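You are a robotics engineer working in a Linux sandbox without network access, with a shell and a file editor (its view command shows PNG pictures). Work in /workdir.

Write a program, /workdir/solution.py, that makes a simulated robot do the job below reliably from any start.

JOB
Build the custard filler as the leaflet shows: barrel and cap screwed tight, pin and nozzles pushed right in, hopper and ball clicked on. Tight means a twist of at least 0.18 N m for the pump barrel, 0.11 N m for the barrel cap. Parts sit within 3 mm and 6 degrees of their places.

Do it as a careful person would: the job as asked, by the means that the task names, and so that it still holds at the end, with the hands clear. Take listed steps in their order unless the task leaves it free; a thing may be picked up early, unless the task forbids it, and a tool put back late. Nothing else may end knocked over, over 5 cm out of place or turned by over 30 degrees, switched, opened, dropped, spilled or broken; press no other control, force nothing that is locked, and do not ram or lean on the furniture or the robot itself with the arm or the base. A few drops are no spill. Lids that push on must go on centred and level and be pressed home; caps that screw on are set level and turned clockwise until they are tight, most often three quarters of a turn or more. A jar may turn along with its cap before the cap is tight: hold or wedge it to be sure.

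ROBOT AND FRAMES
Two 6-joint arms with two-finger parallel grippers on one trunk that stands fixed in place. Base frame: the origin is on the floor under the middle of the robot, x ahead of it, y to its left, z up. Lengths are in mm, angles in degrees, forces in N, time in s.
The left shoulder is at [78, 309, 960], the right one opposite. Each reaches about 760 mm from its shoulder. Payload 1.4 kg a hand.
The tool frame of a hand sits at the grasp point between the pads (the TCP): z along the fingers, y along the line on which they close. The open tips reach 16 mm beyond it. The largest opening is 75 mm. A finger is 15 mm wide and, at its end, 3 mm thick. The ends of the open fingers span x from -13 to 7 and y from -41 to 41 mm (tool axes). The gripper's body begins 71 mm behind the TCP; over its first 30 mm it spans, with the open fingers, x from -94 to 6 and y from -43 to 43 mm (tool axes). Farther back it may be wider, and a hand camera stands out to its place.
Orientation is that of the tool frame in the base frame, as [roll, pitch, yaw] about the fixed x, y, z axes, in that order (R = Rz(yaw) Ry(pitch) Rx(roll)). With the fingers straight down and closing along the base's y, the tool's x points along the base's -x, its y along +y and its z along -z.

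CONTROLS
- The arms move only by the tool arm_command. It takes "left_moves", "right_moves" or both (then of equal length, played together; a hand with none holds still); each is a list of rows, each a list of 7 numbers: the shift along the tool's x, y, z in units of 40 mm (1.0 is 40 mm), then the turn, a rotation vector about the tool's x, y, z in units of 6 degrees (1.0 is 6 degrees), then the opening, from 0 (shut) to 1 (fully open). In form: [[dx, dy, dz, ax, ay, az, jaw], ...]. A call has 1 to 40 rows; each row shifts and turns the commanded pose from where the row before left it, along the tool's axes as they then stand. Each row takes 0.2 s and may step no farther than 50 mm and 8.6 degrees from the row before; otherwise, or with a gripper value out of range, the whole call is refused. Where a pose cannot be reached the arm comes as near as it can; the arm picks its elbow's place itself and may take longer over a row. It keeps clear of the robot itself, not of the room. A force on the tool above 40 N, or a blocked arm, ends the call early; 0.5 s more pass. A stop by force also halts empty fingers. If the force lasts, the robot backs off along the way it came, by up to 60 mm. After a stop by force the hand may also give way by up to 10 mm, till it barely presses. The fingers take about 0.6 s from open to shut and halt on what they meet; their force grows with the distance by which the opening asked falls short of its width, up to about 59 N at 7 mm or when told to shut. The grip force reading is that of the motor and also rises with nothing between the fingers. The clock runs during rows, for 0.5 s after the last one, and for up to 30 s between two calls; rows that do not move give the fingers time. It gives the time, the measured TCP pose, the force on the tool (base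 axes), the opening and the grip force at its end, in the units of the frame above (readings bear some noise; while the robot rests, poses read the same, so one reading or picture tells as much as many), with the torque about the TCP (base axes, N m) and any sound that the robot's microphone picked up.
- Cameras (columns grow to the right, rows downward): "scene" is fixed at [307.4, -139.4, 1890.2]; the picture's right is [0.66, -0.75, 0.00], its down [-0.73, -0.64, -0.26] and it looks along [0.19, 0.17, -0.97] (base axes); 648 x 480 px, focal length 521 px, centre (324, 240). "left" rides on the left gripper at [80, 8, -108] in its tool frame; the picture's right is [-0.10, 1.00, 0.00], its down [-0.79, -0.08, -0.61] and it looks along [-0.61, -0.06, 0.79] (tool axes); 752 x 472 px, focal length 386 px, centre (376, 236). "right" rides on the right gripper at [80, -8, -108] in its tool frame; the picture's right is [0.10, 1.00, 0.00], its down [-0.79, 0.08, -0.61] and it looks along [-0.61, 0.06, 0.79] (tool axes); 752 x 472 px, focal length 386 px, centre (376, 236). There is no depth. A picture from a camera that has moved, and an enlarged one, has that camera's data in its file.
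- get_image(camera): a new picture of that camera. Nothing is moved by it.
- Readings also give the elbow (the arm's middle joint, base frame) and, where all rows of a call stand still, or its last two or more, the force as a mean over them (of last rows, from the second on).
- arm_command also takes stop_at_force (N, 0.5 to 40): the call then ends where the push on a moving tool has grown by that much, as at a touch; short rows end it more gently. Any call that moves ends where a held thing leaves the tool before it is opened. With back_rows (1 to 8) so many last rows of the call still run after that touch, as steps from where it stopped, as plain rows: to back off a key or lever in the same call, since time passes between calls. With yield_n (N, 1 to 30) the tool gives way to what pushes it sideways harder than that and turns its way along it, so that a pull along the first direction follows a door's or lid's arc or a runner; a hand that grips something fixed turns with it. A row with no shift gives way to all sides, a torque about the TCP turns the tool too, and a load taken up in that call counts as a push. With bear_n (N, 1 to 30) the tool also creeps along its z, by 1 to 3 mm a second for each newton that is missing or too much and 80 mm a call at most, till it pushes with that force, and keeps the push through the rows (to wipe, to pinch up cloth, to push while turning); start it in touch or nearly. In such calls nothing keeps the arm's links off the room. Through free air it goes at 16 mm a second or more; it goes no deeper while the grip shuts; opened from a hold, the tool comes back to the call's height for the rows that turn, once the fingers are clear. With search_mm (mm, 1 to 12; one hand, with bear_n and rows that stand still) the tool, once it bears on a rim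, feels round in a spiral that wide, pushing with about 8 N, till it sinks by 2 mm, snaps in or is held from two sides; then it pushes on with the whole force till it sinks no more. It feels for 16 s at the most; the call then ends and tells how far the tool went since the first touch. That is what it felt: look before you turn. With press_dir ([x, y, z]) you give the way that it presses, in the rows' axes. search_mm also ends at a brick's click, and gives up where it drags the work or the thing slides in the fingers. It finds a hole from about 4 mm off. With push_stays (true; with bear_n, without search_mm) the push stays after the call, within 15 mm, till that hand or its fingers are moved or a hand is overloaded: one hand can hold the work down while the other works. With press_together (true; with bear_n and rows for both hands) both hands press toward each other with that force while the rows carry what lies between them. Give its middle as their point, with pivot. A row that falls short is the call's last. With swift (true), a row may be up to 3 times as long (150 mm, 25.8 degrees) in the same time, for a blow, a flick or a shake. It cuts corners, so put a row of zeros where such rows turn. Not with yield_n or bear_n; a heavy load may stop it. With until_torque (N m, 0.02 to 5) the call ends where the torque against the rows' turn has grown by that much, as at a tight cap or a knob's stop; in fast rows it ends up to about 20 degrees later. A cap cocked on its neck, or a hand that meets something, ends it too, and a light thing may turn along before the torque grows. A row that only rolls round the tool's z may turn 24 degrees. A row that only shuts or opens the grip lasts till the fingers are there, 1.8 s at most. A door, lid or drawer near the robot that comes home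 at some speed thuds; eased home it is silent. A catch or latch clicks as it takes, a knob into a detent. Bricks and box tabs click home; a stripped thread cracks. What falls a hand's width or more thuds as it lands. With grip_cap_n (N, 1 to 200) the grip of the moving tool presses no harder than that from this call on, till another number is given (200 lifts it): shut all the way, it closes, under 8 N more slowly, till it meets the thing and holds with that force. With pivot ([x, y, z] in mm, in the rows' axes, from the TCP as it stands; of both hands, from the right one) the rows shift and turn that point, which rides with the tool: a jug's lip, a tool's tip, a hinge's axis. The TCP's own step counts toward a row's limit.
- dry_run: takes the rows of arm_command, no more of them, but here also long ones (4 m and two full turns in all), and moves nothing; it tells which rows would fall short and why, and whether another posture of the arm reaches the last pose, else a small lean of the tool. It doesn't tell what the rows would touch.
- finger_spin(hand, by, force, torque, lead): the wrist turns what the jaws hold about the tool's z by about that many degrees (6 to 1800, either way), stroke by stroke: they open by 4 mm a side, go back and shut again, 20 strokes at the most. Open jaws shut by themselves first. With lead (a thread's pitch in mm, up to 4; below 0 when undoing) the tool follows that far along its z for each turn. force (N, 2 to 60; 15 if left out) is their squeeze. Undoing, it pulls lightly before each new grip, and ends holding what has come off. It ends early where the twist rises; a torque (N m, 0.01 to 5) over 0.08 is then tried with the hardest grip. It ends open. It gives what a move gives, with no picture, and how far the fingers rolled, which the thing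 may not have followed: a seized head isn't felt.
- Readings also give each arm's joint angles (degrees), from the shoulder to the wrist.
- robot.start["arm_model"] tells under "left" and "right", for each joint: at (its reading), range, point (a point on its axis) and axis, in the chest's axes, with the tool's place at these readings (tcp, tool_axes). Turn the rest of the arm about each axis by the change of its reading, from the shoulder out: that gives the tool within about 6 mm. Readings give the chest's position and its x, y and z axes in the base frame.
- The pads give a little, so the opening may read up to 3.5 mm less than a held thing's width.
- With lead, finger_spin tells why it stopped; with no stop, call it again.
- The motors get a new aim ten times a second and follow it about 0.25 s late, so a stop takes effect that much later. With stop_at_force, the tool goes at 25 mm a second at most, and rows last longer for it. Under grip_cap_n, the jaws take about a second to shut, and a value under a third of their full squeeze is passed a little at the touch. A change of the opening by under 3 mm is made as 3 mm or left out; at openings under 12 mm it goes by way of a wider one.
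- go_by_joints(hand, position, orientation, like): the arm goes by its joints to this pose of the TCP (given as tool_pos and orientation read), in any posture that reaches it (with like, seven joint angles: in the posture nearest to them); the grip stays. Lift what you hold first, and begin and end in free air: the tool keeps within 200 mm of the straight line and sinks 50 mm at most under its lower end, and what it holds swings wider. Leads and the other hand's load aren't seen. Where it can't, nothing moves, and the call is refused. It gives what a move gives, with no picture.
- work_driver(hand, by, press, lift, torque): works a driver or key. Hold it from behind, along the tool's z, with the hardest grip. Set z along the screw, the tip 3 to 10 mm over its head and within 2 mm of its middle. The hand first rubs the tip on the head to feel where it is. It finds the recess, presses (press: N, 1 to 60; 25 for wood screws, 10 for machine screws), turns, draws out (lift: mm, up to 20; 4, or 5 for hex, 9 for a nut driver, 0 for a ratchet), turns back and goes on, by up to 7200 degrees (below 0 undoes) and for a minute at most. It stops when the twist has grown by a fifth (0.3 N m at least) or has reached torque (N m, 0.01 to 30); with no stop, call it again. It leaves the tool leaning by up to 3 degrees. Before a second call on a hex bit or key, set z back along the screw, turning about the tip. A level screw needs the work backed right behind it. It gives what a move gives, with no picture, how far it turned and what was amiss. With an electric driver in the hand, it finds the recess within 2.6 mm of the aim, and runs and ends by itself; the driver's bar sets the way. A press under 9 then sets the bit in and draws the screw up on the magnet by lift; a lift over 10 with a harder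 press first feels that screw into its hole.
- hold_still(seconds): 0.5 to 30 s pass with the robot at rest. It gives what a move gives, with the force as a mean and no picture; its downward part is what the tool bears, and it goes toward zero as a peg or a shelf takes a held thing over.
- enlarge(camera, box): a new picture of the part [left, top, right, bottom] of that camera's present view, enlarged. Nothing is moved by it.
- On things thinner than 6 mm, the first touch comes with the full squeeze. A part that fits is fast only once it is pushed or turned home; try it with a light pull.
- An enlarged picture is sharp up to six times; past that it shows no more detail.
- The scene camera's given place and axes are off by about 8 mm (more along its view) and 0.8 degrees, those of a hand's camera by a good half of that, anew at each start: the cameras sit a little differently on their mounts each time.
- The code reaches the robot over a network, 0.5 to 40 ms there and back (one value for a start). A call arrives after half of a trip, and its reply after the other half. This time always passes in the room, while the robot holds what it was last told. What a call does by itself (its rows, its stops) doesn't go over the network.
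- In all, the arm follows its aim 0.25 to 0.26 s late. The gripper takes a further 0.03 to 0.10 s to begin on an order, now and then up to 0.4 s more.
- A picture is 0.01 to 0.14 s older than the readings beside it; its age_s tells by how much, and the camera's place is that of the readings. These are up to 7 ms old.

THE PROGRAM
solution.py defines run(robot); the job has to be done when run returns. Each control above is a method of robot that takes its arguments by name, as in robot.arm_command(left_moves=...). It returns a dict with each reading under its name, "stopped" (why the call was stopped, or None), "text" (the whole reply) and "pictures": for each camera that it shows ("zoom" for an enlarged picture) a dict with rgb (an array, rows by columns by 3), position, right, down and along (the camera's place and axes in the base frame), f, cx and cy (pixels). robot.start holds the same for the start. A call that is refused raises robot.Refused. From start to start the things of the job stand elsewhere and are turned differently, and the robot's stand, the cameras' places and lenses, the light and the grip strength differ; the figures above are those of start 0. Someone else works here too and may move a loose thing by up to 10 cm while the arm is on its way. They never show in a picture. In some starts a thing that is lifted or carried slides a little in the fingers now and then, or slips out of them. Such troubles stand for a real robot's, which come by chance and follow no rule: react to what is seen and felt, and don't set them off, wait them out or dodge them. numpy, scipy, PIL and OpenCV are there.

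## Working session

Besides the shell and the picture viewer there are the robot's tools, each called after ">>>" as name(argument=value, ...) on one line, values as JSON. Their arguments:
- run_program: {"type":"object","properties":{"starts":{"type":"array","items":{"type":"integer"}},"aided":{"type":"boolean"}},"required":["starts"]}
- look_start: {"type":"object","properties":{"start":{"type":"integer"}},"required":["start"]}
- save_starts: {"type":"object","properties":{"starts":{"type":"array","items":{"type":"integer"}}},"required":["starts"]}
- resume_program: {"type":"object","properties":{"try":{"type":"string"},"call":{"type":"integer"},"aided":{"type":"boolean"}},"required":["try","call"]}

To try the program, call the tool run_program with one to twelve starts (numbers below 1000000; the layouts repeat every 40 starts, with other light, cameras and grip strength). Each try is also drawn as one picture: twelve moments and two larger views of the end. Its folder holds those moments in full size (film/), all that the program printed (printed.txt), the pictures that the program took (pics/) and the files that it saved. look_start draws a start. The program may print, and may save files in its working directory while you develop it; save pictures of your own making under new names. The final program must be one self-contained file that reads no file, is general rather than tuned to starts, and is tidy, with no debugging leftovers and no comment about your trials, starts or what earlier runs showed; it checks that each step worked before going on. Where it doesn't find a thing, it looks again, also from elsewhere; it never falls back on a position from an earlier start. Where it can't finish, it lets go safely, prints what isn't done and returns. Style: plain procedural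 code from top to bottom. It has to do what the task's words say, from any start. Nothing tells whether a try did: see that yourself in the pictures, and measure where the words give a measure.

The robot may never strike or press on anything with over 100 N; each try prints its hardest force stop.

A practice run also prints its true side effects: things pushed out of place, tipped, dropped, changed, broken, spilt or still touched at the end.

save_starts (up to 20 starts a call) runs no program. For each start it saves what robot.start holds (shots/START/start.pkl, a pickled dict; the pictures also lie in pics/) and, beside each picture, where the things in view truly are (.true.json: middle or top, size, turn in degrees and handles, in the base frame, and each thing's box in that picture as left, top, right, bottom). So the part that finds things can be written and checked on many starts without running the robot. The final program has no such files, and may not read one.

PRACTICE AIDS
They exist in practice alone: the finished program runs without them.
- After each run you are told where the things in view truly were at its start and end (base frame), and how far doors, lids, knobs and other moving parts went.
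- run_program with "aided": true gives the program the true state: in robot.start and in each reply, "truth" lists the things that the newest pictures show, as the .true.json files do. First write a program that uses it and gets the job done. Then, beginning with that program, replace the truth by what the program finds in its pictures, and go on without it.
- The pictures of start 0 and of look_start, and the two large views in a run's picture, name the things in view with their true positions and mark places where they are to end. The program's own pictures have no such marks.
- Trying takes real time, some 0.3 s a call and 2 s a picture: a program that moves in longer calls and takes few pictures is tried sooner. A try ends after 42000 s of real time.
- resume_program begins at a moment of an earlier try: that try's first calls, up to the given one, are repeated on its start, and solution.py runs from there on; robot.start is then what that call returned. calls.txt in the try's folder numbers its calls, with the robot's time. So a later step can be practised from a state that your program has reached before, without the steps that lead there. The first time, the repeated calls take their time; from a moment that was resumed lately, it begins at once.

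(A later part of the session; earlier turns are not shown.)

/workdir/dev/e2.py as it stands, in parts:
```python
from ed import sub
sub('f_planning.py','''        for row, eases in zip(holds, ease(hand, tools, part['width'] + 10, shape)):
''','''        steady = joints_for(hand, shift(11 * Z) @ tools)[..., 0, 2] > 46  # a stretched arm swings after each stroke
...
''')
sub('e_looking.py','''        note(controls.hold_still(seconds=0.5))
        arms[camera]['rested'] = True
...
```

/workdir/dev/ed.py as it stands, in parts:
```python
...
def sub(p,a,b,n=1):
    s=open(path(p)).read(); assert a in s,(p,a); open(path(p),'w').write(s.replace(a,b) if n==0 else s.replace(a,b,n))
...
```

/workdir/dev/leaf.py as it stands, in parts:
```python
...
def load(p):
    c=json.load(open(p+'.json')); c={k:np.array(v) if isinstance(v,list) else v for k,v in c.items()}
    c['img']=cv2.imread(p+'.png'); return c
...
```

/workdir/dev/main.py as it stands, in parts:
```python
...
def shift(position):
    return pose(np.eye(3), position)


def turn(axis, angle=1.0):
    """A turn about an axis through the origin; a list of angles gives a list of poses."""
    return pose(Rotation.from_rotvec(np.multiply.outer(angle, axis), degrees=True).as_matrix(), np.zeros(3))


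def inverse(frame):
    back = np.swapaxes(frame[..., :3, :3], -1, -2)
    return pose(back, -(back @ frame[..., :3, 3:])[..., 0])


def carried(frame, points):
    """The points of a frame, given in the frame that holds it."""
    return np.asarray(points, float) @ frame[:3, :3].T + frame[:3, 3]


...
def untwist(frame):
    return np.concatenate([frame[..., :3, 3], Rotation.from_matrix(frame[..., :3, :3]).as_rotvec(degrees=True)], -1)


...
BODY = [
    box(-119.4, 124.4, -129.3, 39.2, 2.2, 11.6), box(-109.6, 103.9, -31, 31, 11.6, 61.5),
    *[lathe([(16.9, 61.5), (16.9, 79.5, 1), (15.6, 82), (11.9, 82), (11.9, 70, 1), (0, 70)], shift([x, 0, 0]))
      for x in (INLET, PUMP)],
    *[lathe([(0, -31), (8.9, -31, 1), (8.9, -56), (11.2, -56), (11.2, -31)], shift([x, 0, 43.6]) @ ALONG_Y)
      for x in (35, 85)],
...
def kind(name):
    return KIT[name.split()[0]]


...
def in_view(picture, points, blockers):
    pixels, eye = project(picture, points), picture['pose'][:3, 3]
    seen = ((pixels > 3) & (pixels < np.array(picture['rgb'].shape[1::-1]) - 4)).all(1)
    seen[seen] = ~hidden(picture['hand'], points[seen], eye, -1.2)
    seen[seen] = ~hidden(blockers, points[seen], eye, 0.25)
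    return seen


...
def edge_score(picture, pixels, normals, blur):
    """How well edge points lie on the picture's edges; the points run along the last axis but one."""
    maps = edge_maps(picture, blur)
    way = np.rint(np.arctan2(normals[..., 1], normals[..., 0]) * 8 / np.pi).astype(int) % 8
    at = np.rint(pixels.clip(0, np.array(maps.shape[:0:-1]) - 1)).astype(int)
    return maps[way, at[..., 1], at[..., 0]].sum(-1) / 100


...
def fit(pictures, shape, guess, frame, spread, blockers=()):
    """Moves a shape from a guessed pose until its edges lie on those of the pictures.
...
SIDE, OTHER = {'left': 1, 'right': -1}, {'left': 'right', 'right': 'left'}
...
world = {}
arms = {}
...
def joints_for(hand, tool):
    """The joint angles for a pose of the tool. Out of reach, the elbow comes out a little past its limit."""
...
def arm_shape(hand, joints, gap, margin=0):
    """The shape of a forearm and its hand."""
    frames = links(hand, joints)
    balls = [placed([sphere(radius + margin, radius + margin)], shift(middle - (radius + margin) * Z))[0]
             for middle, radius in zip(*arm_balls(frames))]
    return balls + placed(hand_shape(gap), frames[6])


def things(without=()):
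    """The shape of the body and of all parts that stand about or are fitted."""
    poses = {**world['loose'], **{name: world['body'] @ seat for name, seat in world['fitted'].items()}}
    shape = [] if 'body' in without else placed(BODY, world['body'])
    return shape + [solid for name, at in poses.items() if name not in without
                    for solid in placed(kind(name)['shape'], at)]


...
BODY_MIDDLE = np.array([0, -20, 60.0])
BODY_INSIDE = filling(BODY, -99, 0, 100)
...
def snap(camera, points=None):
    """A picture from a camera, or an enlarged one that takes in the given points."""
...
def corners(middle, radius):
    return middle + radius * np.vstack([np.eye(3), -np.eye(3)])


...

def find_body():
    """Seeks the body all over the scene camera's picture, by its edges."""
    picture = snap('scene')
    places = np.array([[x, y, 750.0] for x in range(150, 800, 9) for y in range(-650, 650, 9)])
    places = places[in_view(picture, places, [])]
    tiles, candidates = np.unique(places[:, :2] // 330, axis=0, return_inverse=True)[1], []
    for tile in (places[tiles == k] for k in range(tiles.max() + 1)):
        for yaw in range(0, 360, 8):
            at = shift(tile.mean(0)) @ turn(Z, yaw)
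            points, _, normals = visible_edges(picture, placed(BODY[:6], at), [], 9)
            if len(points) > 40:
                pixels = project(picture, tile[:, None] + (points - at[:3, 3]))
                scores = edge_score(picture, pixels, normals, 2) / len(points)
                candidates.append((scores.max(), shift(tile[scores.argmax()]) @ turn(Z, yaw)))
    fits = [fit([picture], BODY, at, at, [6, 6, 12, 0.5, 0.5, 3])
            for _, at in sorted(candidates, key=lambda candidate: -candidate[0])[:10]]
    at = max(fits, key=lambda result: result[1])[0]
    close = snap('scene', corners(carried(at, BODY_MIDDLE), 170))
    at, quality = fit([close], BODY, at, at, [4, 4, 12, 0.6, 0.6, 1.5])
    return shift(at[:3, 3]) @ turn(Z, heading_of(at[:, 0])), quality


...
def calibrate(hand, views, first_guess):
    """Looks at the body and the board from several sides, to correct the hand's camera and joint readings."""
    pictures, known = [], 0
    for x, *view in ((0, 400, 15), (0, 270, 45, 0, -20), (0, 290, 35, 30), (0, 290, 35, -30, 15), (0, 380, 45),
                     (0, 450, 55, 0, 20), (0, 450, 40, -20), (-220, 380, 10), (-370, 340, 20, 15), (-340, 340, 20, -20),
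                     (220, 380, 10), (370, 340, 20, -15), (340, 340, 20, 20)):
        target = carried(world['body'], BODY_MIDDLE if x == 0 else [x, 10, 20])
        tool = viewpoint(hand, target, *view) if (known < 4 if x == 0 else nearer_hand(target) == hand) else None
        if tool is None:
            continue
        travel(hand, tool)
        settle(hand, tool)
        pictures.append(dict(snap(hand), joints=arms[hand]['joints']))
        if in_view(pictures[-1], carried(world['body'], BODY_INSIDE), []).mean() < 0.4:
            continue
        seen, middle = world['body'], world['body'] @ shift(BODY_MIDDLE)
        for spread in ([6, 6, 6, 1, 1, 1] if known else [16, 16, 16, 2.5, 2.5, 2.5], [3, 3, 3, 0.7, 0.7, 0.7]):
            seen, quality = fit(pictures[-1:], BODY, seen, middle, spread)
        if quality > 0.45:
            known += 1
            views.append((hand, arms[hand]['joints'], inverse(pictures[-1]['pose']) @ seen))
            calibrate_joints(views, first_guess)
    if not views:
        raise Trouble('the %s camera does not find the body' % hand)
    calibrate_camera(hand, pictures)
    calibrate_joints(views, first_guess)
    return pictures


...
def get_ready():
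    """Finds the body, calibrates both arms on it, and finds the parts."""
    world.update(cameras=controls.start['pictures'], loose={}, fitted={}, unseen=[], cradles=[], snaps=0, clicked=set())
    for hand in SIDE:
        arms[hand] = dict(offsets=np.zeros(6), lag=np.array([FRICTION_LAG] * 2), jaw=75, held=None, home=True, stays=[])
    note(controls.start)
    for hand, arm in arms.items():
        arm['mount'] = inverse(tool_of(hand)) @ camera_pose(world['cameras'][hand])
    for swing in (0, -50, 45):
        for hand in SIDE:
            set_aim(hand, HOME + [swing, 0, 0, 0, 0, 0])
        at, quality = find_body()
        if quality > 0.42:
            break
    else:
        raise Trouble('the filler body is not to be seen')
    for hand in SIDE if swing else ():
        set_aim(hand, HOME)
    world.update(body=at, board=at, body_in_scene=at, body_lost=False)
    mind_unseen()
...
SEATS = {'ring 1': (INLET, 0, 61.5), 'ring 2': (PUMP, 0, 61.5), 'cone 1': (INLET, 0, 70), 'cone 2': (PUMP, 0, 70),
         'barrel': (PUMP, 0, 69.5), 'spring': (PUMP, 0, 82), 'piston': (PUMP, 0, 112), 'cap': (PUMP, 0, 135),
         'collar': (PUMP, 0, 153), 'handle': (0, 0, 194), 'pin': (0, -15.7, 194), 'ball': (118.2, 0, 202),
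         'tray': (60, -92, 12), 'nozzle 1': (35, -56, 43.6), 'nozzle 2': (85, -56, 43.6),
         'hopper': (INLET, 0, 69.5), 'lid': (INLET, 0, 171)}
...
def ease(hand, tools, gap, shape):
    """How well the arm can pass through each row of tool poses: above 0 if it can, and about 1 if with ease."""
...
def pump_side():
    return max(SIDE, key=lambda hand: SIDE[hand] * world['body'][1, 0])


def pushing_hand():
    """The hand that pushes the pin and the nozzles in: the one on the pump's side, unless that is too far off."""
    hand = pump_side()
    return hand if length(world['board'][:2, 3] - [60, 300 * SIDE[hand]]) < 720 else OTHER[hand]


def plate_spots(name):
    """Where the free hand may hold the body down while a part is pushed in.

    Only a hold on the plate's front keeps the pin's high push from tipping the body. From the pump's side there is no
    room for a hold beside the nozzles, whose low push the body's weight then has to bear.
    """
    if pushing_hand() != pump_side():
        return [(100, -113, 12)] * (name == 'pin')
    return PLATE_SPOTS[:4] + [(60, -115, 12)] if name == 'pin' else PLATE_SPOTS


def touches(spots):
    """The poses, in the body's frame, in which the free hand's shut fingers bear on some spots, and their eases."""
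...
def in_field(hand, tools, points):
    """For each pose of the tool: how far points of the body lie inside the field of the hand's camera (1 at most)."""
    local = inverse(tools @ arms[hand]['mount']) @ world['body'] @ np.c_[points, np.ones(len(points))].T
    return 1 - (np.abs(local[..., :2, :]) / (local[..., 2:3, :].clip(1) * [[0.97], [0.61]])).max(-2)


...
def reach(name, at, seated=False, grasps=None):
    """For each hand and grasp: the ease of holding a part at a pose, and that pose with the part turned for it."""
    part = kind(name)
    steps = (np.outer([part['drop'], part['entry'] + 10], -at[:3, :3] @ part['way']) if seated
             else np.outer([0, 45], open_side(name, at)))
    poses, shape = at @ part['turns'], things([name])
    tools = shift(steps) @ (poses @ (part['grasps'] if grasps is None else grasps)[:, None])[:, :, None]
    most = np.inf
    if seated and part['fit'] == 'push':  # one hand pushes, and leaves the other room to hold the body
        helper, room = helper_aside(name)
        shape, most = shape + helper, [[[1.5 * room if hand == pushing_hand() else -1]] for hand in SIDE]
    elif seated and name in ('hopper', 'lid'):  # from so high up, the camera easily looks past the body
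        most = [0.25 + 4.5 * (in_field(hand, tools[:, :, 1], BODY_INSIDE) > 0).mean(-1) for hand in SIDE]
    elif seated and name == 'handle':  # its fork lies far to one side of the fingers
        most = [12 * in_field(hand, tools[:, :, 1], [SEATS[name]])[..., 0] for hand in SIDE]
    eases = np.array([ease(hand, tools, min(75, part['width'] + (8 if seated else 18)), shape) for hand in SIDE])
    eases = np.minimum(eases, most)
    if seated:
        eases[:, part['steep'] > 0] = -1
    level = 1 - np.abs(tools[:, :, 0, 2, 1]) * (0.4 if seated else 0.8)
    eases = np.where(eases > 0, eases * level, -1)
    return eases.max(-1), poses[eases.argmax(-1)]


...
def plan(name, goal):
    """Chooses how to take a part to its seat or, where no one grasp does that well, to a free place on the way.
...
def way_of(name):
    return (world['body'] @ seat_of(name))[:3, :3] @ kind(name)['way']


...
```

```bash
cd /workdir/dev; cat dv.py | head -40; cat wrap.py | head -90; sed -n 140,390p src/d_arm.py
```

```text
"""dev helpers on top of main"""
import cv2, numpy as np, main as m
from mont import mont
np.set_printoptions(precision=2,suppress=True,linewidth=200)
def draw(pic,items,blockers=(),im=None):
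    im=np.ascontiguousarray(pic['rgb'][...,::-1]).copy() if im is None else im
    for shape,T in items:
        P,u,n=m.visible_edges(pic,m.placed(shape,T),list(blockers),5)
        if not len(P): continue
        d,w=m.match(pic,u,n,1.0)
        for p,ww in zip(u,w): cv2.circle(im,(int(p[0]*16),int(p[1]*16)),14,(0,255,0) if ww>0.5 else (0,0,255),-1,cv2.LINE_AA,4)
    return im
import glob, pickle
def rundir(a):
    a=str(a).split('.'); return glob.glob('/workdir/runs/%03d_start%s'%(int(a[0]),a[1] if len(a)>1 else '*'))[0]
def runpics(a):
    run=rundir(a)
    if glob.glob(run+'/my'): return {int(f.split('/')[-1][:-4]):f for f in glob.glob(run+'/my/*.png')}
    files=sorted(f for f in glob.glob(run+'/pics/*.png') if '/000_' not in f)
    log=pickle.load(open(run+'/log.pkl','rb')); ns=[l[0] for l in log if l[1] in('get_image','enlarge')]
    return dict(zip(ns,files[len(files)-len(ns):]))
def full(p,files): return dict(p,rgb=cv2.imread(files[p['n']])[...,::-1].copy())
"""dev wrapper: logs calls, draws fits, saves state for resuming"""
import os, sys, pickle, time, traceback, glob, json
import numpy as np, cv2
import main as m, dv
class Rob:
    def __init__(s,robot,n=0): s.r=robot; s.start=robot.start; s.Refused=robot.Refused; s.n=n; s.t=robot.start.get('time',0); s.log=[]; s.truth=robot.start.get('truth')
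    def __getattr__(s,name):
        def f(**k):
            r=getattr(s.r,name)(**k)
            if name!='dry_run': s.n+=1
            s.t=r.get('time',s.t)
            if r.get('truth'): s.truth=r['truth']
            if r.get('stopped'): log('STOPPED',r['stopped'])
            for l in r.get('text','').split('\n'):
                if any(w in l for w in ('sound','hear','click','thud','crack','leant')): log('SOUND',l)
            for p in r.get('pictures',{}).values():
                p['n']=s.n
                if name in('get_image','enlarge'): os.makedirs('my',exist_ok=True); cv2.imwrite('my/%d.png'%s.n,p['rgb'][...,::-1],[cv2.IMWRITE_PNG_COMPRESSION,1])
            s.log.append((s.n,name,k,{a:b for a,b in r.items() if a!='pictures'}))
            return r
        return f
T0=time.time()
def log(*a):
    with open('dev.txt','a') as f: print('[%d %.0fs r%.0f]'%(m.controls.n,m.controls.t,time.time()-T0),*a,file=f)
def name_of(shape):
    return 'body' if shape is m.BODY else next((k for k,v in m.KIT.items() if v['shape'] is shape),'other')
def pretty(T): return m.untwist(T).round(1)
FITS=[]; quiet=[0]
def hook():
    fit=m.fit
    def fit2(pictures,shape,guess,frame,spread,blockers=()):
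        at,q=fit(pictures,shape,guess,frame,spread,blockers)
        if not quiet[0]:
            log('  fit',name_of(shape),[p.get('n') for p in pictures],'q %.2f'%q,'d',m.untwist(m.inverse(frame)@at@m.inverse(guess)@frame).round(1))
            FITS.append(([{k:v for k,v in p.items() if k in('n','f','cx','cy','pose','hand')} for p in pictures],name_of(shape),shape,guess,frame,spread,blockers,at,q))
        return at,q
    m.fit=fit2
    for fn in ('search','find_body'):
        def w(f,fn):
            def g(*a,**k):
                quiet[0]+=1
                try: r=f(*a,**k)
                finally: quiet[0]-=1
                log(' ',fn,a[1:2],'%.2f'%r[1],None if r[0] is None else pretty(m.inverse(m.world.get('board',np.eye(4)))@r[0]))
                if a and r[0] is not None and r[1]>0.5: FITS.append(([{k:v for k,v in p.items() if k in('n','f','cx','cy','pose','hand')} for p in a[0]],a[1],m.kind(a[1])['shape'],r[0],r[0],None,m.things([a[1]]),r[0],r[1]))
                return r
            return g
        setattr(m,fn,w(getattr(m,fn),fn))
    m.log=log; m.save=save; m.truth=truth; m.pretty=pretty
def save(tag):
    w={k:v for k,v in m.world.items() if k!='cameras'}; w['cameras']={c:{a:b for a,b in p.items() if a!='rgb'} for c,p in m.world['cameras'].items()}
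    pickle.dump((w,m.arms),open('state_%d.pkl'%m.controls.n,'wb')); log('STATE',tag)
def truth(*names):
    t={}
    for x in m.controls.truth or []: t.setdefault(x['name'],[]).append(x)
    if 'filler body' not in t: return
    b=t['filler body'][0]; B=m.shift(b['centre'])@m.turn(m.Z,b['yaw'])@m.shift([-2.5,45,-103])
    key={'tray':'drip','lid':'hopper top','ball':'ball'}
    names=[key.get(n.split()[0],n.split()[0]) for n in names]
    log('TRUTH body',b['centre'],b['yaw'],b['tilt'],[(x['name'],(m.carried(m.inverse(B),x['centre'])).round().astype(int).tolist(),round(x['yaw']-b['yaw']),x['tilt']) for n in t for x in t[n] if n!='filler body' and abs(m.carried(m.inverse(B),x['centre'])[0])<140 and (not names or any(w in n for w in names))])
def begin(robot,resume=None):
    m.controls=Rob(robot,resume[1] if resume else 0); hook()
    if resume:
        w,a=pickle.load(open(glob.glob('/workdir/runs/%03d_start%s/state_%d.pkl'%(resume[0],resume[2] if len(resume)>2 else '*',resume[1]))[0],'rb')); m.world.update(at_work=True,snaps=0,clicked=set(),cradles=[],body_lost=False,done=list(w['fitted']),body_in_scene=w['board']); m.world.update(w); m.arms.update(a); [(x.setdefault('stays',[]),x.setdefault('lean',np.eye(4))) for x in a.values()]; m.world['body']=m.twist(m.untwist(m.world['body']))
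def end():
    pickle.dump(FITS,open('fits.pkl','wb')); pickle.dump(m.controls.log,open('log.pkl','wb'))
def guarded(f):
    try: f()
    except Exception: log(traceback.format_exc()); print(traceback.format_exc()[-200:])
    finally: end()
NAMES={'ring':'seal ring','cone':'valve cone','barrel':'pump barrel','spring':'return spring','piston':'piston','cap':'barrel cap','collar':'dose collar','handle':'pump handle','pin':'pivot pin','ball':'ball grip','tray':'drip catcher','nozzle':'filling nozzle','hopper':'custard hopper','lid':'hopper top'}
def centre(name):
    p=m.outline(m.kind(name)['shape'],np.array([300.,200,100]),1)[0]; c=(p.min(0)+p.max(0))/2
    if name=='lid': c[2]=15
    return c
def verr_of(tr,name,at):
    """measured minus true centre, body frame; at is in the body frame"""
    b=[x for x in tr or [] if x['name']=='filler body']; c=[x for x in tr or [] if x['name']==NAMES[name.split()[0]]]
    if not b or not c: return ''
    B=m.shift(b[0]['centre'])@m.turn(m.Z,b[0]['yaw'])@m.shift([-2.5,45,-103])
    return min((m.carried(at,centre(name))-m.carried(m.inverse(B),x['centre']) for x in c),key=m.length).round(1)
def verr(name,at): return 'verr %s'%verr_of(m.controls.truth,name,at)
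m.verr=verr
def compare(name,tag):
    at=m.inverse(m.world['body'])@m.world['loose'][name]; tr=m.controls.truth or []
    c=[x for x in tr if x['name']==NAMES[name.split()[0]]]; p=m.carried(m.world['loose'][name],centre(name))
    c=min(c,key=lambda x:m.length(x['centre']-p),default=None); ax=m.world['loose'][name][:3,1 if m.kind(name)['axis'] is m.Y else 2]
    log('CMP',tag,name,'est',p.round(),'tilt',round(np.degrees(np.arccos(ax[2]))),'head',round(np.degrees(np.arctan2(ax[1],ax[0]))),'true',c and (c['centre'],c['tilt'],c['yaw']))
def drop_test(name,where,height,rescue=True):
    log('DROPTEST',name,where,height)
        arm['force'] = np.array(reply.get(hand + '_mean force') or reply[hand + '_force'])
        arm['torque'] = np.array(reply[hand + '_ft_torque'])
    return reply


def set_aim(hand, joints):
    """Goes to a posture close by with the absolute command, after which the arm's aim is known exactly."""
    tool = links(hand, joints)[-1]
    angles = Rotation.from_matrix(tool[:3, :3]).as_euler('xyz', degrees=True)
    note(controls.go_by_joints(hand=hand, position=tool[:3, 3].tolist(), orientation=angles.tolist()))
    arms[hand].update(aim=np.array(joints), aim_known=True, rested=False)


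def on_aim(hand):
    """In free air: whether the arm follows its aim as it should."""
    return arms[hand]['aim_known'] and np.abs(arms[hand]['aim'] - arms[hand]['read']).max() < 2.5


def play(hand, aims, **options):
    """Runs through the aims (joint angles), a row for each. Gives the last reply."""
    arm, path = arms[hand], [arms[hand]['aim']]
    arm['rested'] = False
    for aim in np.clip(aims, LOWEST - 5 * np.eye(6)[2], HIGHEST):
        step = untwist(inverse(links(hand, path[-1])[-1]) @ links(hand, aim)[-1])
        path.extend(np.linspace(path[-1], aim, int(max(length(step[:3]) / 44, length(step[3:]) / 7.8)) + 2)[1:])
    tools = links(hand, path)[-1]
    rows = np.c_[untwist(inverse(tools[:-1]) @ tools[1:]) / [40, 40, 40, 6, 6, 6], [arm['jaw'] / 75] * (len(path) - 1)]
    for first in range(0, len(rows), 40):
        reply = note(controls.arm_command(**{hand + '_moves': rows[first:first + 40].tolist()}, **options))
        if reply['stopped']:
            for either in arms.values():  # a stop drops the aims of both arms
                either.update(aim=either['read'], aim_known=False)
            return reply
        arm['aim_known'] &= 'out of reach' not in reply['text']
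    arm['aim'] = path[-1]
    return reply


def resting(hand):
    """The aim that leaves each joint where it is, in the middle of what its friction holds."""
    return arms[hand]['read'] + (arms[hand]['lag'][0] - arms[hand]['lag'][1]) / 2


def come_to_rest(hand):
    """Gives the arm time to stop swinging."""
    for _ in range(6):
        before = tool_of(hand)
        note(controls.hold_still(seconds=0.5))
        if length((tool_of(hand) - before)[:3, 3]) < 1:
            break
    arms[hand]['rested'] = True


def relax(hand):
    """Takes any push off."""
    arm = arms[hand]
    play(hand, np.linspace(arm['aim'], resting(hand), 8 if np.abs(arm['aim'] - arm['read']).max() > 5 else 2)[1:])


def open_jaw(hand, opening):
    if arms[hand]['held']:
        relax(hand)
    arms[hand].update(jaw=min(opening, 75), held=None)
    play(hand, [arms[hand]['aim']])


def shut_jaw(hand, force):
    play(hand, [resting(hand)])
    arms[hand]['jaw'] = 0
    play(hand, [arms[hand]['aim']], grip_cap_n=force)


def follow(hand, path, learn=False):
    """Moves along true postures, leading each joint by its lag. In free air it can learn the lags on the way.

    Most of a change in the lag comes from the arm's weight, which helps a joint one way and hinders it the other.
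    """
    arm = arms[hand]
    path = np.vstack([arm['joints'], path - arm['offsets']])
    steps, moving = np.diff(path, axis=0), np.abs(path - path[0]).max(0) > 0.12
    ways = np.where(np.abs(steps) > 0.01, np.sign(steps), np.sign(path[-1] - path[0]))
    aims = path[1:] + ways * (np.where(ways > 0, *arm['lag']) + BACKLASH)
    reply = play(hand, np.where(moving, [*aims, aims[-1]], resting(hand)))
    if learn and on_aim(hand):
        way = ways[-1] * moving * (np.maximum(np.abs(path[-1] - path[0]), ways[-1] * (arm['joints'] - path[0])) > 0.6)
        change = np.clip((arm['aim'] - arm['read']) * way, -1.5, 2.5) - np.where(way > 0, *arm['lag'])
        arm['lag'] += (0.125 * np.abs(way) + 0.525 * np.array([way, -way])) * change
    return reply


def glide(hand, goal, speed=60, learn=False):
    """Moves the tool in a straight line."""
    start = tool_of(hand)
    step = untwist(inverse(start) @ goal)
    count = int(max(length(step[:3]), 4 * length(step[3:])) / (0.2 * speed)) + 1
    follow(hand, joints_for(hand, np.array([start @ twist(step * k / count) for k in range(1, count + 1)])), learn)
    arm = arms[hand]; log('    glide', (joints_for(hand, goal) - joints_for(hand, start)).round(1), 'err', (joints_for(hand, goal) - arm['joints'] - arm['offsets']).round(2), 'aim-read', (arm['aim'] - arm['read']).round(2), 'L' * learn)  #dev


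def settle(hand, goal, way=-Z):
    """Comes to rest at a pose after a short run-up in every joint, ready to go on along way."""
    arm = arms[hand]
    if not on_aim(hand):
        log('RESYNC', (arms[hand]['aim'] - arms[hand]['read']).round(1))  #dev
        set_aim(hand, arm['read'])
    joints = joints_for(hand, goal)
    run_up = joints - joints_for(hand, shift(-12 * way) @ goal)
    run_up = np.where(run_up < -0.02, -1, 1) * np.maximum(np.abs(run_up), [0.45, 0.8, 0.8, 0.8, 0.8, 0.8])
    for _ in range(3):
        follow(hand, np.linspace(arm['joints'] + arm['offsets'], joints - run_up, 3)[1:], learn=True)
        log('    runup', ((joints - arm['joints'] - arm['offsets']) / run_up).round(1), arm['lag'][:, 1:4].round(1).tolist())  #dev
        if ((joints - arm['joints'] - arm['offsets']) / run_up)[1:4].min() > 0.4:
            break
    glide(hand, goal, 35, learn=True)


def descend(hand, goal, up=Z):
    """Comes down to a pose. On the last bit the joints already bear on their friction, and follow one to one."""
    arm = arms[hand]
    glide(hand, shift(5 * up) @ goal, 40)
    play(hand, [arm['aim'] + joints_for(hand, goal) - arm['joints'] - arm['offsets']] * 2)


def levers(hand, point):
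    """How far a point of the hand moves for a degree of each joint, and about which axes it turns."""
    frames = links(hand, arms[hand]['joints'] + arms[hand]['offsets'])
    axes = np.array([frame[:3, :3] @ axis for frame, axis in zip(frames, joint_axes(hand))])
    return np.radians(np.cross(axes, point - np.array(frames[:6])[:, :3, 3])), axes


def trim(hand, point, target):
    """Sets the wrist so that the shoulder alone will bring a point of the tool down onto a target.

    Joints at rest stay stuck, which makes this finer than a move of the whole arm.
    """
    arm, extra = arms[hand], np.zeros(6)
    for count in range(7):
        here = carried(tool_of(hand), point)
        moves, needed = levers(hand, here)[0], np.zeros(6)
        needed[[1, 3, 4]] = np.linalg.solve(moves[[1, 3, 4]].T, target - here)
        misses = length(moves[:, :2]) * np.abs(needed) * [0, 0, 0, 1, 1, 0]
        log('    trim', (needed * length(moves[:, :2]))[3:5].round(2), (here - target)[2].round(1))  #dev
        if misses.max() < 0.5 + 0.1 * count:
            return
        if count == 0:
            ways = np.where(needed < 0, -1, 1)
            lags = np.where(ways > 0, *arm['lag']) + BACKLASH
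        extra += 0.5 * needed * (count > 0) * (misses > 0.45)
        goal = arm['joints'] + needed + extra
        aims = [goal - ways * (lags + 0.8)] * 2 + [goal + ways * lags] * 2
        play(hand, np.where(misses > 0.45, aims, resting(hand)))


def push(hand, tool, point, forces, **options):
    """Aims at a pose of the tool, and past it by what it takes to push at a point with each force in turn."""
    arm, joints = arms[hand], joints_for(hand, tool)
    ways = np.clip(20 * (joints_for(hand, shift(forces[0] / length(forces[0])) @ tool) - joints), -1, 1)
    bends = np.asarray(forces) @ np.degrees(levers(hand, point)[0]).T / 1000 / STIFFNESS
    return play(hand, joints - arm['offsets'] + ways * np.where(ways > 0, *arm['lag']) + bends, **options)


def raised(hand, force, more):
    """A push's present force, raised by more as far as that can be done before the arm counts as blocked."""
    aim, tool = links(hand, [arms[hand]['aim'], arms[hand]['read']])[-1][:, :3, 3]
    return min(force + more, force * STRAIN / length(aim - tool), 36) if arms[hand]['aim_known'] else force - 1


def backward(tool):
    """The level direction from the fingers toward the camera's side."""
    direction = (tool[:3, 0] - tool[:3, 2]) * [1, 1, 0]
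    return direction / length(direction)


def load_of(hand):
    arm = arms[hand]
    return carried(arm['grip'], kind(arm['held'])['skin']) if arm['held'] else np.zeros((0, 3))


def route(hand, goal):
    """Postures that lead to a goal posture clear of everything, going up and over where need be.

    A load is kept over the board as far as that can be done.
    """
    arm, shape, load = arms[hand], things(), load_of(hand)
    nodes = [arm['joints'] + arm['offsets'], goal]
    ends = links(hand, nodes)[-1]
    end_room = clearance(hand, nodes, arm['gap'], shape, load)
    cruise = world['board'][2, 3] + 125 + length(load).max(initial=20).clip(None, 70)  # over the tallest loose part
    for tool, posture in zip(ends, list(nodes)):
        inward = ([60, 300 * SIDE[hand], 0] - tool[:3, 3]) * [1, 1, 0]
        for up in (0, 40, 90, 150, 220):
            for aside in (0 * Z, 0.12 * inward, 0.3 * inward, -0.3 * inward, 60 * backward(tool),
                          (45 + up / 2) * SIDE[hand] * Y)[up == 0:]:
                nodes.append(np.clip(joints_for(hand, shift(up * Z + aside) @ tool), LOWEST + 3, HIGHEST - 3))
        nodes.append(np.r_[posture[0], HOME[1:]])
    tools, gaps = links(hand, nodes)[-1], {}
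    overboard = np.maximum(0, -110 - carried(inverse(world['board']), tools[:, :3, 3])[:, 1]) * bool(arm['held'])

    def span(a, b):
        return length(tools[a, :3, 3] - tools[b, :3, 3]) + 2 * np.abs(nodes[a] - nodes[b]).max()

    def free(a, b, margin, widening, climb):
        """Whether the way climbs enough from both ends, and is clear by a margin that widens away from them."""
        joints = np.linspace(nodes[a], nodes[b], int(span(a, b) / 18) + 2)
        points = links(hand, joints)[-1][:, :3, 3]
        offsets = points[:, None] - ends[:, :3, 3]
        if any(points[:, 2] < np.minimum(cruise, (ends[:, 2, 3] - 15 + climb * length(offsets[..., :2])).min(1))):
            return False
        if (a, b) not in gaps:
            gaps[a, b] = clearance(hand, joints, arm['gap'], shape, load)
        return all(gaps[a, b] >= np.minimum(26, (np.minimum(end_room - 2, margin) + widening * length(offsets)).min(1)))

    for demands in ((26, 0.15, 0.6), (26, 0.06, 0.6), (26, 0.06, 0.25), (26, 0, 0.25), (0, 0.06, 0.25)):
        queue, reached = [(0, 0, [0])], set()
        while queue:
            _, so_far, way = heapq.heappop(queue)
            if way[-1] in reached or (way[1:] and not free(*sorted(way[-2:]), *demands)):
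                continue
            if way[-1] == 1:
                return [nodes[k] for k in way]
            reached.add(way[-1])
            for k in set(range(len(nodes))) - reached:
                cost = so_far + span(way[-1], k) + 30 + 8 * overboard[k] * (k != 1)
                heapq.heappush(queue, (cost + 1.5 * span(k, 1), cost, way + [k]))
    raise Trouble('there is no free way for the %s arm' % hand)


def travel(hand, goal):
    """Goes to a pose of the tool, or home, by a free way. The other arm goes home first, unless it has to stay."""
    arm, other = arms[hand], arms[OTHER[hand]]
    if not other['home'] and not other['stays']:
        travel(OTHER[hand], HOME)
    if not on_aim(hand):
        log('RESYNC', (arm['aim'] - arm['read']).round(1))  #dev
        set_aim(hand, arm['read'])
    posture = goal if goal is HOME else joints_for(hand, goal)
    if room_in_joints(posture) < -2:
        raise Trouble('the %s arm cannot reach where it has to go' % hand)
    stops, path = route(hand, posture), []
    for a, b in zip(stops, stops[1:]):
        step = untwist(inverse(links(hand, a)[-1]) @ links(hand, b)[-1])
        count = int(max(length(step[:3]) / 30, length(step[3:]) / 5.5, np.abs(b - a).max() / 7)) + 2
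        share = np.arange(1, count + 1) / count
        path.extend(a + np.outer(share - np.sin(2 * np.pi * share) / 10, b - a))
    arm['home'] = False
    reply = follow(hand, np.array(path))
    if reply['stopped']:
        raise Trouble('the %s arm %s' % (hand, reply['stopped']))
    arm['home'] = goal is HOME
```

```bash
cd /workdir/dev; python3 - <<'EOF'
from ed import sub
sub('e_looking.py','''def find_body():
    """Seeks the body all over the scene camera's picture, by its edges."""
    picture = snap('scene')
    places = np.array([[x, y, 750.0] for x in range(150, 800, 9) for y in range(-650, 650, 9)])
    places = places[in_view(picture, places, [])]
    tiles, candidates = np.unique(places[:, :2] // 330, axis=0, return_inverse=True)[1], []
''','''def find_body(camera):
    """Seeks the body all over a camera's picture, by its edges."""
    picture = snap(camera)
    size, blur, spread = (110, 4, [9, 9, 22, 2.5, 2.5, 4]) if camera in arms else (330, 2, [6, 6, 12, 0.5, 0.5, 3])
    places = np.array([[x, y, 750.0] for x in range(150, 800, 9) for y in range(-650, 650, 9)])
    places = places[in_view(dict(picture, hand=[]), places, [])]
    tiles, candidates = np.unique(places[:, :2] // size, axis=0, return_inverse=True)[1], []
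''')
sub('e_looking.py','''                scores = edge_score(picture, pixels, normals, 2) / len(points)
                candidates.append((scores.max(), shift(tile[scores.argmax()]) @ turn(Z, yaw)))
    fits = [fit([picture], BODY, at, at, [6, 6, 12, 0.5, 0.5, 3])
            for _, at in sorted(candidates, key=lambda candidate: -candidate[0])[:10]]
    at = max(fits, key=lambda result: result[1])[0]
    close = snap('scene', corners(carried(at, BODY_MIDDLE), 170))
''','''                scores = edge_score(picture, pixels, normals, blur) / max(len(points), 150 * (camera in arms))
                candidates.append((scores.max(), shift(tile[scores.argmax()]) @ turn(Z, yaw)))
    fits = [fit([picture], BODY, at, at, spread)
            for _, at in sorted(candidates, key=lambda candidate: -candidate[0])[:10]]
    at = max(fits, key=lambda result: result[1])[0]
    close = snap(camera, corners(carried(at, BODY_MIDDLE), 170))
''')
sub('h_job.py',"at, quality = find_body()","at, quality = find_body('scene')")
sub('e_looking.py',"at, quality = find_body()","at, quality = find_body(camera)")
sub('e_looking.py',"""    for swing in (0, -50, 45):
""","""    for swing, camera in [(0, 'scene'), (-50, 'scene'), (45, 'scene'), *itertools.product((45, 20, -5), SIDE)]:
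""")
EOF
python3 build.py
cat > t75.py <<'EOF'
import pickle,dv,glob,sys,numpy as np,main as m,time,cv2
from main import *
from multiprocessing import Pool
def job(a):
    run,hand=a
    F=pickle.load(open(run+'/fits.pkl','rb'))
    w,arms_=pickle.load(open(sorted(glob.glob(run+'/state_*.pkl'),key=lambda f:int(f.split('_')[-1][:-4]))[0],'rb'))
    m.arms.update(arms_)
    body=[f for f in F if f[1]=='body' and f[0][0]['n']<72]
    ns=sorted({f[0][0]['n'] for f in body})
    # first view of each hand
    pick=[f for f in body if (f[0][0]['pose'][1,3]>w['board'][1,3])==(hand=='left') and f[5][0]>=6]
    if not pick: return
    f=pick[0]; p=dict(f[0][0]); p['rgb']=cv2.imread(run+'/my/%d.png'%p['n'])[...,::-1].copy()
    m.snap=lambda c,pts=None: p
    t=time.time(); at,q=m.find_body('left')
    return '%s %s n%d eye %s q %.2f err %s  (tracked q %.2f) %.0fs'%(run[-12:],hand,p['n'],(p['pose'][:3,3]-w['board'][:3,3]).round(),q,untwist(inverse(w['board'])@at).round(1),f[-1],time.time()-t)
runs=[r for r in sorted(glob.glob('/workdir/runs/09[0134]*')+glob.glob('/workdir/runs/08[89]*')) if glob.glob(r+'/state_*') and glob.glob(r+'/my/4.png')]
with Pool(4) as P:
    for r in P.imap(job,[(r,h) for r in runs[::2] for h in SIDE]): print(r,flush=True)
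EOF
nproc; time OMP_NUM_THREADS=1 OPENBLAS_NUM_THREADS=1 python3 t75.py
```

```text
2
/088_start62 left n9 eye [ 33. 369. 234.] q 0.57 err [20.6  6.8 24.7  0.   0.   0. ]  (tracked q 0.56) 17s
/088_start62 right n35 eye [-229.  -15.  285.] q 0.64 err [13.3 -5.6 -5.   0.   0.  -0.8]  (tracked q 0.64) 22s
/088_start84 left n15 eye [-262.  368.  209.] q 0.66 err [-4.   0.2  4.   0.   0.   0.3]  (tracked q 0.66) 18s
/088_start84 right n46 eye [-275.  -87.  212.] q 0.66 err [-7.6  1.7  3.3  0.   0.   0.8]  (tracked q 0.66) 28s
/089_start80 left n9 eye [-248.  141.  368.] q 0.63 err [-13.8   7.1   6.9   0.    0.    0.3]  (tracked q 0.63) 20s
/089_start80 right n45 eye [-209. -133.  327.] q 0.65 err [-27.5  16.   11.1   0.    0.    0.3]  (tracked q 0.65) 19s
/089_start83 left n9 eye [-259.  136.  357.] q 0.63 err [  0.9 -19.8  -4.2   0.    0.    1. ]  (tracked q 0.63) 21s
/089_start83 right n19 eye [-304.   -3.  219.] q 0.67 err [-6.6  7.   6.4  0.   0.   1.1]  (tracked q 0.67) 19s
/090_start85 left n9 eye [-250.  122.  368.] q 0.63 err [ -8.6 -10.9  -2.4   0.    0.    1.7]  (tracked q 0.63) 21s
/090_start85 right n19 eye [-345.   -6.  231.] q 0.67 err [-6.7  3.5  2.3  0.   0.   0.7]  (tracked q 0.67) 19s
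/090_start88 left n9 eye [-243.  121.  359.] q 0.63 err [28.9 18.5 19.8  0.   0.  -2.2]  (tracked q 0.63) 21s
/090_start88 right n19 eye [-314.   -7.  214.] q 0.67 err [ 6.1 -5.  -0.9  0.   0.  -0.9]  (tracked q 0.67) 20s
/091_start87 left n9 eye [-246.  133.  243.] q 0.67 err [ -6.1  -2.4 -12.4   0.    0.    3.6]  (tracked q 0.67) 18s
/091_start87 right n45 eye [-242. -103.  358.] q 0.64 err [-36.6  23.3  16.7   0.    0.    2.1]  (tracked q 0.64) 21s
/091_start91 left n9 eye [-254.  121.  364.] q 0.63 err [46.9 31.2 30.5  0.   0.  -3.8]  (tracked q 0.63) 22s
/091_start91 right n19 eye [-353.  -13.  232.] q 0.66 err [14.3 -6.6 -3.   0.   0.  -1.1]  (tracked q 0.66) 20s
093_start110 left n19 eye [-215.   53.  267.] q 0.68 err [ -6.4 -14.1   7.    0.    0.   -0.2]  (tracked q 0.67) 25s
093_start110 right n9 eye [-210. -140.  278.] q 0.38 err [-120.9  111.8   -5.3    0.     0.   173.6]  (tracked q 0.69) 17s
/093_start94 left n9 eye [-245.   95.  242.] q 0.67 err [ 7.8  7.9 18.2  0.   0.   0.7]  (tracked q 0.67) 17s
/093_start94 right n45 eye [-261. -128.  357.] q 0.66 err [-13.5  -4.9   9.7   0.    0.    2.4]  (tracked q 0.66) 21s
094_start139 left n9 eye [-255.  124.  372.] q 0.63 err [-6.5  1.   2.1  0.   0.   3.9]  (tracked q 0.63) 22s
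094_start139 right n19 eye [-345.  -14.  233.] q 0.64 err [-6.3  0.7 -0.3  0.   0.   1.3]  (tracked q 0.64) 20s
094_start190 left n24 eye [-224.   48.  264.] q 0.39 err [ 345.1 -380.    10.1    0.     0.   -28.5]  (tracked q 0.69) 19s
094_start190 right n9 eye [-270. -104.  364.] q 0.66 err [-18.  -46.7  -4.5   0.    0.    1.3]  (tracked q 0.60) 14s
real	2m5.202s
user	4m3.250s
sys	0m1.434s
```

```bash
cd /workdir/dev; python3 - <<'EOF'
from ed import sub
sub('e_looking.py',"""        at, quality = find_body(camera)
        if quality > 0.42:
""","""        at, quality = find_body(camera)
        if quality > 0.47:
""")
sub('e_looking.py',"""        seen, middle = world['body'], world['body'] @ shift(BODY_MIDDLE)
""","""        seen = world['body'] if known or len(pictures) < 3 else find_body(hand)[0]
        middle = seen @ shift(BODY_MIDDLE)
""")
EOF
python3 build.py; ls ../runs/094_start150/my | sort -n | awk -F. '$1>975 && $1<1060' | tr '\n' ' '; python3 show.py 94.150 3 0.55 985r 986r 996r 1049r 1050r 1091r
cat > t76.py <<'EOF'
import pickle,dv,st,numpy as np,main as m,time,wrap
from main import *
m.pretty=wrap.pretty
for run,c in (('94.150',859),('94.190',919)):
    st.load(run,c)
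    print(untwist(world['body']).round(1),untwist(world['board']).round(1),untwist(world['loose']['pin']).round())
    print(pushing_hand(),pump_side(),touches(plate_spots('pin'))[1].max())
    print('src',reach('pin',world['loose']['pin'])[0].round(2)); print('tgt',reach('pin',world['body']@shift(SEATS['pin']),True)[0].round(2))
    for spot in [(100,-113,12),(115,-120,12),(115,-100,12),(115,-60,12),(60,-115,12),(118,-126,12)]:
        t,e=touches([spot]); k=e.argmax(); print(spot,e.max().round(2),k//6*10-60,(0,15,30,38,45,50)[k%6], joints_for('right',world['body']@t[k]).round())
EOF
python3 t76.py
```

```text
982.png 985.png 986.png 992.png 993.png 996.png 997.png 1008.png 1009.png 1013.png 1017.png 1024.png 1033.png 1038.png 1045.png 1049.png 1050.png 1056.png 1057.png [385.  435.7 748.3   0.7   0.2 -44.4] [385.3 430.1 748.3   0.    0.  -44.4] [566. 112. 768.   0.   0. -44.]
left right 0.22524031677626372
src [[ 0.25  0.49  0.58  0.62  0.65  0.72  0.73  0.8   0.8   0.86  0.88  0.88  0.93  0.95  0.95]
 [-1.   -1.   -1.   -1.   -1.   -1.   -1.   -1.   -1.   -1.   -1.   -1.   -1.   -1.   -1.  ]]
tgt [[-1.   -1.   -1.   -1.    0.03  0.08  0.14  0.19  0.25  0.34  0.34  0.34  0.34  0.34  0.34]
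 [-1.   -1.   -1.   -1.   -1.   -1.   -1.   -1.   -1.   -1.   -1.   -1.   -1.   -1.   -1.  ]]
(100, -113, 12) 0.23 130 50 [ 57.  73.  48.  12.  68. -19.]
(115, -120, 12) 0.29 130 50 [ 56.  70.  54.   9.  67. -20.]
(115, -100, 12) 0.29 120 50 [ 57.  74.  47.  10.  76. -12.]
(115, -60, 12) -9.0 -60 0 [ 58.  79.  26.  74.  90. 162.]
(60, -115, 12) -9.0 -60 0 [ 64.  79.  26.  74.  90. 168.]
(118, -126, 12) 0.33 130 45 [ 56.  72.  47.  20.  69. -21.]
[387.8 436.9 746.1   1.8   0.4 -44.5] [385.7 427.1 745.4   0.    0.  -44.6] [563. 107. 765.   0.   0. -44.]
left right -9.0
src [[ 0.13  0.42  0.58  0.63  0.65  0.72  0.74  0.8   0.8   0.87  0.88  0.88  0.94  0.95  0.95]
 [-1.   -1.   -1.   -1.   -1.   -1.   -1.   -1.   -1.   -1.   -1.   -1.   -1.   -1.   -1.  ]]
tgt [[-1. -1. -1. -1. -1. -1. -1. -1. -1. -1. -1. -1. -1. -1. -1.]
 [-1. -1. -1. -1. -1. -1. -1. -1. -1. -1. -1. -1. -1. -1. -1.]]
(100, -113, 12) -9.0 -60 0 [ 60.  79.  26.  73.  89. 164.]
(115, -120, 12) 0.28 130 45 [ 56.  75.  43.  19.  69. -21.]
(115, -100, 12) -9.0 -60 0 [ 58.  79.  26.  73.  89. 163.]
(115, -60, 12) -9.0 -60 0 [ 58.  80.  26.  73.  89. 162.]
(60, -115, 12) -9.0 -60 0 [ 64.  79.  26.  73.  89. 168.]
(118, -126, 12) 0.51 130 45 [ 56.  72.  48.  17.  69. -21.]
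```

View /workdir/view/m.png

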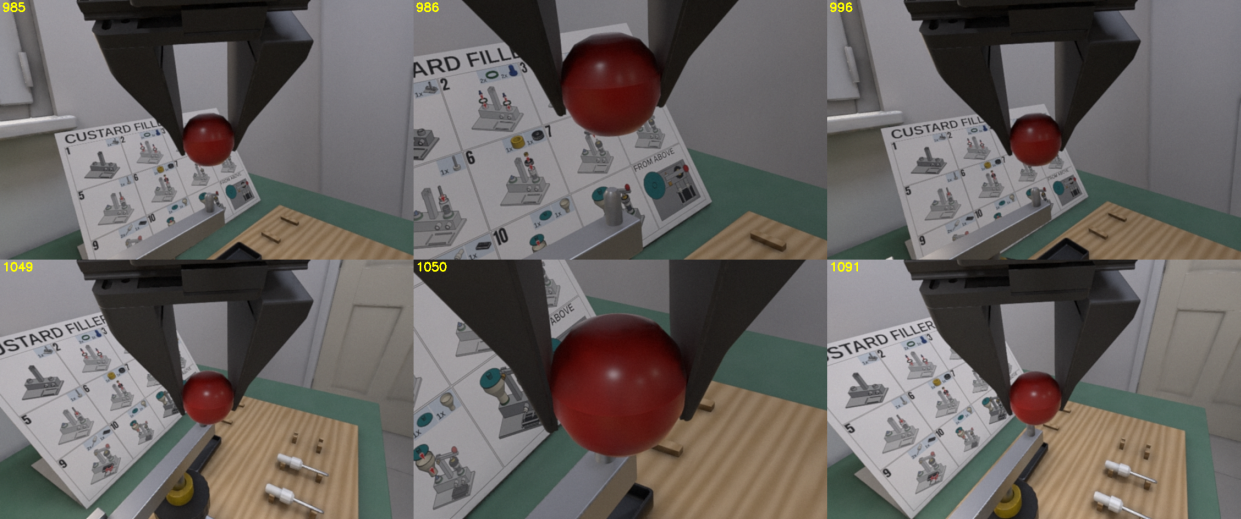

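```bash
cd /workdir/dev; python3 - <<'EOF'
from ed import sub
sub('f_planning.py',"return [(100, -113, 12)] * (name == 'pin')","return [(116, -121, 12)] * (name == 'pin')")
EOF
python3 build.py
cat > t77.py <<'EOF'
import pickle,dv,st,numpy as np,main as m,time,wrap,glob,re
from main import *
m.pretty=wrap.pretty
for r in ['094_start150','094_start139','093_start94','091_start87','091_start90','088_start62','088_start84','089_start80','090_start85','088_start97']:
    t=open('/workdir/runs/'+r+'/dev.txt').read()
    c=re.findall(r'\[(\d+) .*STATE pin',t)
    if not c: continue
    run='%d.%s'%(int(r[:3]),r.split('start')[1]); st.load(run,int(c[0])); m.log=lambda *a:0
    goal=world['body']@shift(SEATS['ball'])
    ch=plan('ball',goal); hand,hold=ch[0],ch[1]
    end=goal@inverse(ch[3]); 
    sh=[(in_field(hand,(shift(h*Z)@end@hold)[None],BODY_INSIDE)>0).mean() for h in (26,36,90)]
    part=kind('ball'); tools=(shift(26*Z)@goal@part['turns'])@part['grasps'][:,None]
    e=ease(hand,tools[:,:,None],40,things(['ball'])); s=(in_field(hand,tools,BODY_INSIDE)>0).mean(-1)
    print(run,hand,'tilt',round(np.degrees(np.arccos(-hold[2,2]))),np.round(sh,2),'best share by tilt',np.where(e>0.3,s,-1).max(1).round(2)[:12], re.findall(r'fit body \[\d+, \d+\] q (\S+).*\n(?:.*\n){0,6}?.*look ball',t)[:3])
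EOF
python3 t77.py
```

```text
94.150 left tilt 42 [0. 0. 0.] best share by tilt [-1.   -1.   -1.    0.21  0.66  0.58  0.56  0.4   0.31  0.23  0.15  0.05] []
94.139 right tilt 38 [0.21 0.16 0.02] best share by tilt [-1.   -1.   -1.   -1.   -1.   -1.   -1.   -1.    0.63  0.57  0.5   0.43] ['0.60', '0.59', '0.62']
93.94 right tilt 38 [0.06 0.05 0.  ] best share by tilt [-1.   -1.   -1.   -1.   -1.   -1.   -1.   -1.    0.5   0.53  0.45  0.39] ['0.68', '0.63', '0.65']
91.87 right tilt 34 [0.12 0.09 0.  ] best share by tilt [-1.   -1.   -1.   -1.   -1.   -1.   -1.    0.71  0.64  0.62  0.54  0.46] ['0.63', '0.55', '0.55']
91.90 right tilt 30 [0.42 0.34 0.14] best share by tilt [-1.   -1.   -1.   -1.   -1.   -1.    0.8   0.77  0.69  0.66  0.53  0.46] ['0.56', '0.61', '0.59']
88.62 right tilt 22 [0.58 0.54 0.33] best share by tilt [1.   1.   1.   0.99 0.96 0.88 0.84 0.76 0.69 0.62 0.51 0.43] ['0.56', '0.60', '0.59']
88.84 right tilt 22 [0.63 0.59 0.41] best share by tilt [1.   1.   1.   0.99 0.97 0.94 0.86 0.79 0.71 0.67 0.56 0.47] ['0.62', '0.64', '0.63']
89.80 right tilt 42 [0.15 0.07 0.  ] best share by tilt [-1.   -1.   -1.   -1.   -1.   -1.   -1.   -1.   -1.    0.58  0.54  0.46] ['0.59', '0.59', '0.57']
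90.85 right tilt 42 [0.13 0.07 0.  ] best share by tilt [-1.   -1.   -1.   -1.   -1.   -1.   -1.   -1.   -1.    0.51  0.49  0.43] ['0.57', '0.63', '0.57']
```

```bash
cd /workdir/dev; python3 - <<'EOF'
from ed import sub
sub('f_planning.py',"elif seated and name in ('hopper', 'lid'):  # from so high up, the camera easily looks past the body","elif seated and name in ('ball', 'hopper', 'lid'):  # from so high up, the camera easily looks past the body")
EOF
python3 build.py; python3 t77.py | cut -c1-60; python3 - <<'EOF'
import pickle,dv,st,numpy as np,main as m,time,wrap
from main import *
m.pretty=wrap.pretty
for run,c in (('94.150',859),('94.190',919)):
    st.load(run,c)
    print(touches(plate_spots('pin'))[1].max(), plan('pin',world['body']@shift(SEATS['pin'])) is not None)
st.load('94.150',967)
for name in ('ball','tray','nozzle 1','nozzle 2','hopper','lid'):
    c=plan(name,world['body']@shift(SEATS[name])); goal=world['body']@shift(SEATS[name]); tool=goal@inverse(c[3])@c[1]
    print(name,c[0],c[4] is None, joints_for(c[0],tool).round(), (in_field(c[0],(shift(-(kind(name)['entry']+10)*way_of(name))@tool)[None],BODY_INSIDE)>0).mean(), untwist(inverse(world['body'])@tool).round())
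    world['fitted'][name]=shift(SEATS[name]); world['loose'].pop(name)
    if name=='nozzle 1':
        hand=c[0]; m.arms[hand]['stays']=arm_shape(hand,joints_for(hand,tool),20)
        for spot in [(116,-121,12),(116,-100,12),(116,-60,12),(118,-20,12),(100,0,62),(100,-25,62),(118,0,218),(90,-25,62)]:
            print('   hold',spot,touches([spot])[1].max().round(2))
        m.arms[hand]['stays']=[]
EOF
cat go.py
```

```text
94.150 left tilt 30 [0.14 0.12 0.01] best share by tilt [-1.
94.139 right tilt 38 [0.21 0.16 0.02] best share by tilt [-1
93.94 right tilt 42 [0.21 0.18 0.02] best share by tilt [-1.
91.87 right tilt 34 [0.22 0.17 0.02] best share by tilt [-1.
91.90 right tilt 30 [0.42 0.34 0.14] best share by tilt [-1.
88.62 right tilt 22 [0.58 0.54 0.33] best share by tilt [1. 
88.84 right tilt 22 [0.63 0.59 0.41] best share by tilt [1. 
89.80 right tilt 42 [0.2  0.15 0.02] best share by tilt [-1.
90.85 right tilt 42 [0.18 0.14 0.02] best share by tilt [-1.
  grasp pin left tilt 22 1.31 True
0.29318679621335003 True
  grasp pin left tilt 22 1.34 True
0.30041917267089413 True
  grasp ball left tilt 30 2.17 True
ball left True [ -1.  24.  78.  66. 118.  66.] 0.14 [ 119.   -3.  223. -134.   87.   36.]
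  grasp tray left tilt 22 1.62 True
tray left True [ -9.  11. 143.   8. 103.  34.] 0.97 [  11.  -94.   36. -115.  115.   22.]
  grasp nozzle 1 left tilt 46 3.09 True
nozzle 1 left True [  5.  10. 150. -11. 127.  38.] 1.0 [  36.  -77.   53. -100.  103.   48.]
   hold (116, -121, 12) -9.0
   hold (116, -100, 12) -9.0
   hold (116, -60, 12) -9.0
   hold (118, -20, 12) -9.0
   hold (100, 0, 62) -9.0
   hold (100, -25, 62) -9.0
   hold (118, 0, 218) -9.0
   hold (90, -25, 62) -9.0
  grasp nozzle 2 left tilt 46 3.23 True
nozzle 2 left True [  9.  15. 143.  -8. 126.  45.] 0.96 [  85.  -77.   53. -100.  100.   43.]
  grasp hopper left tilt 22 3.39 True
hopper left True [-41.  -2. 120.  42. 101.  27.] 0.22 [-125.  -23.  173. -139.   90.   27.]
  grasp lid left tilt 22 3.41 True
lid left True [-35.   1. 110.  47.  90.  -1.] 0.49 [ -81.   -2.  203. -102.  126.   20.]
"""go.py RUN CALL 'python code' : writes the dev solution (self-contained unless it resumes); go.py alone: the whole job"""
import sys, subprocess
subprocess.run(['python3','/workdir/dev/build.py'],check=True)
if len(sys.argv)==1: sys.argv+=['-','0','m.job_with_saves()']
res=None if sys.argv[1]=='-' else (int(sys.argv[1].split('.')[0]),int(sys.argv[2]))+tuple(sys.argv[1].split('.')[1:])
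body=''.join('    '+l+'\n' for l in sys.argv[3].split('\n'))
if sys.argv[3]=='m.job_with_saves()':
    body="    g=m.get_ready; m.get_ready=lambda:(g(),save('ready')); m.run(m.controls)\n"
main=open('/workdir/dev/main.py').read(); wrap=open('/workdir/dev/wrap.py').read().replace('import main as m, dv','import main as m')
open('/workdir/solution.py','w').write("import sys, types\nfor n,s in (('main',%r),('wrap',%r)):\n    sys.modules[n]=types.ModuleType(n); exec(compile(s,'/workdir/dev/'+n+'.py','exec'),sys.modules[n].__dict__)\nfrom wrap import *\nfrom main import *\nfrom wrap import log\ndef job():\n"%(main,wrap)+body+"def run(robot):\n    begin(robot,%r); guarded(job)\n"%(res,))
```

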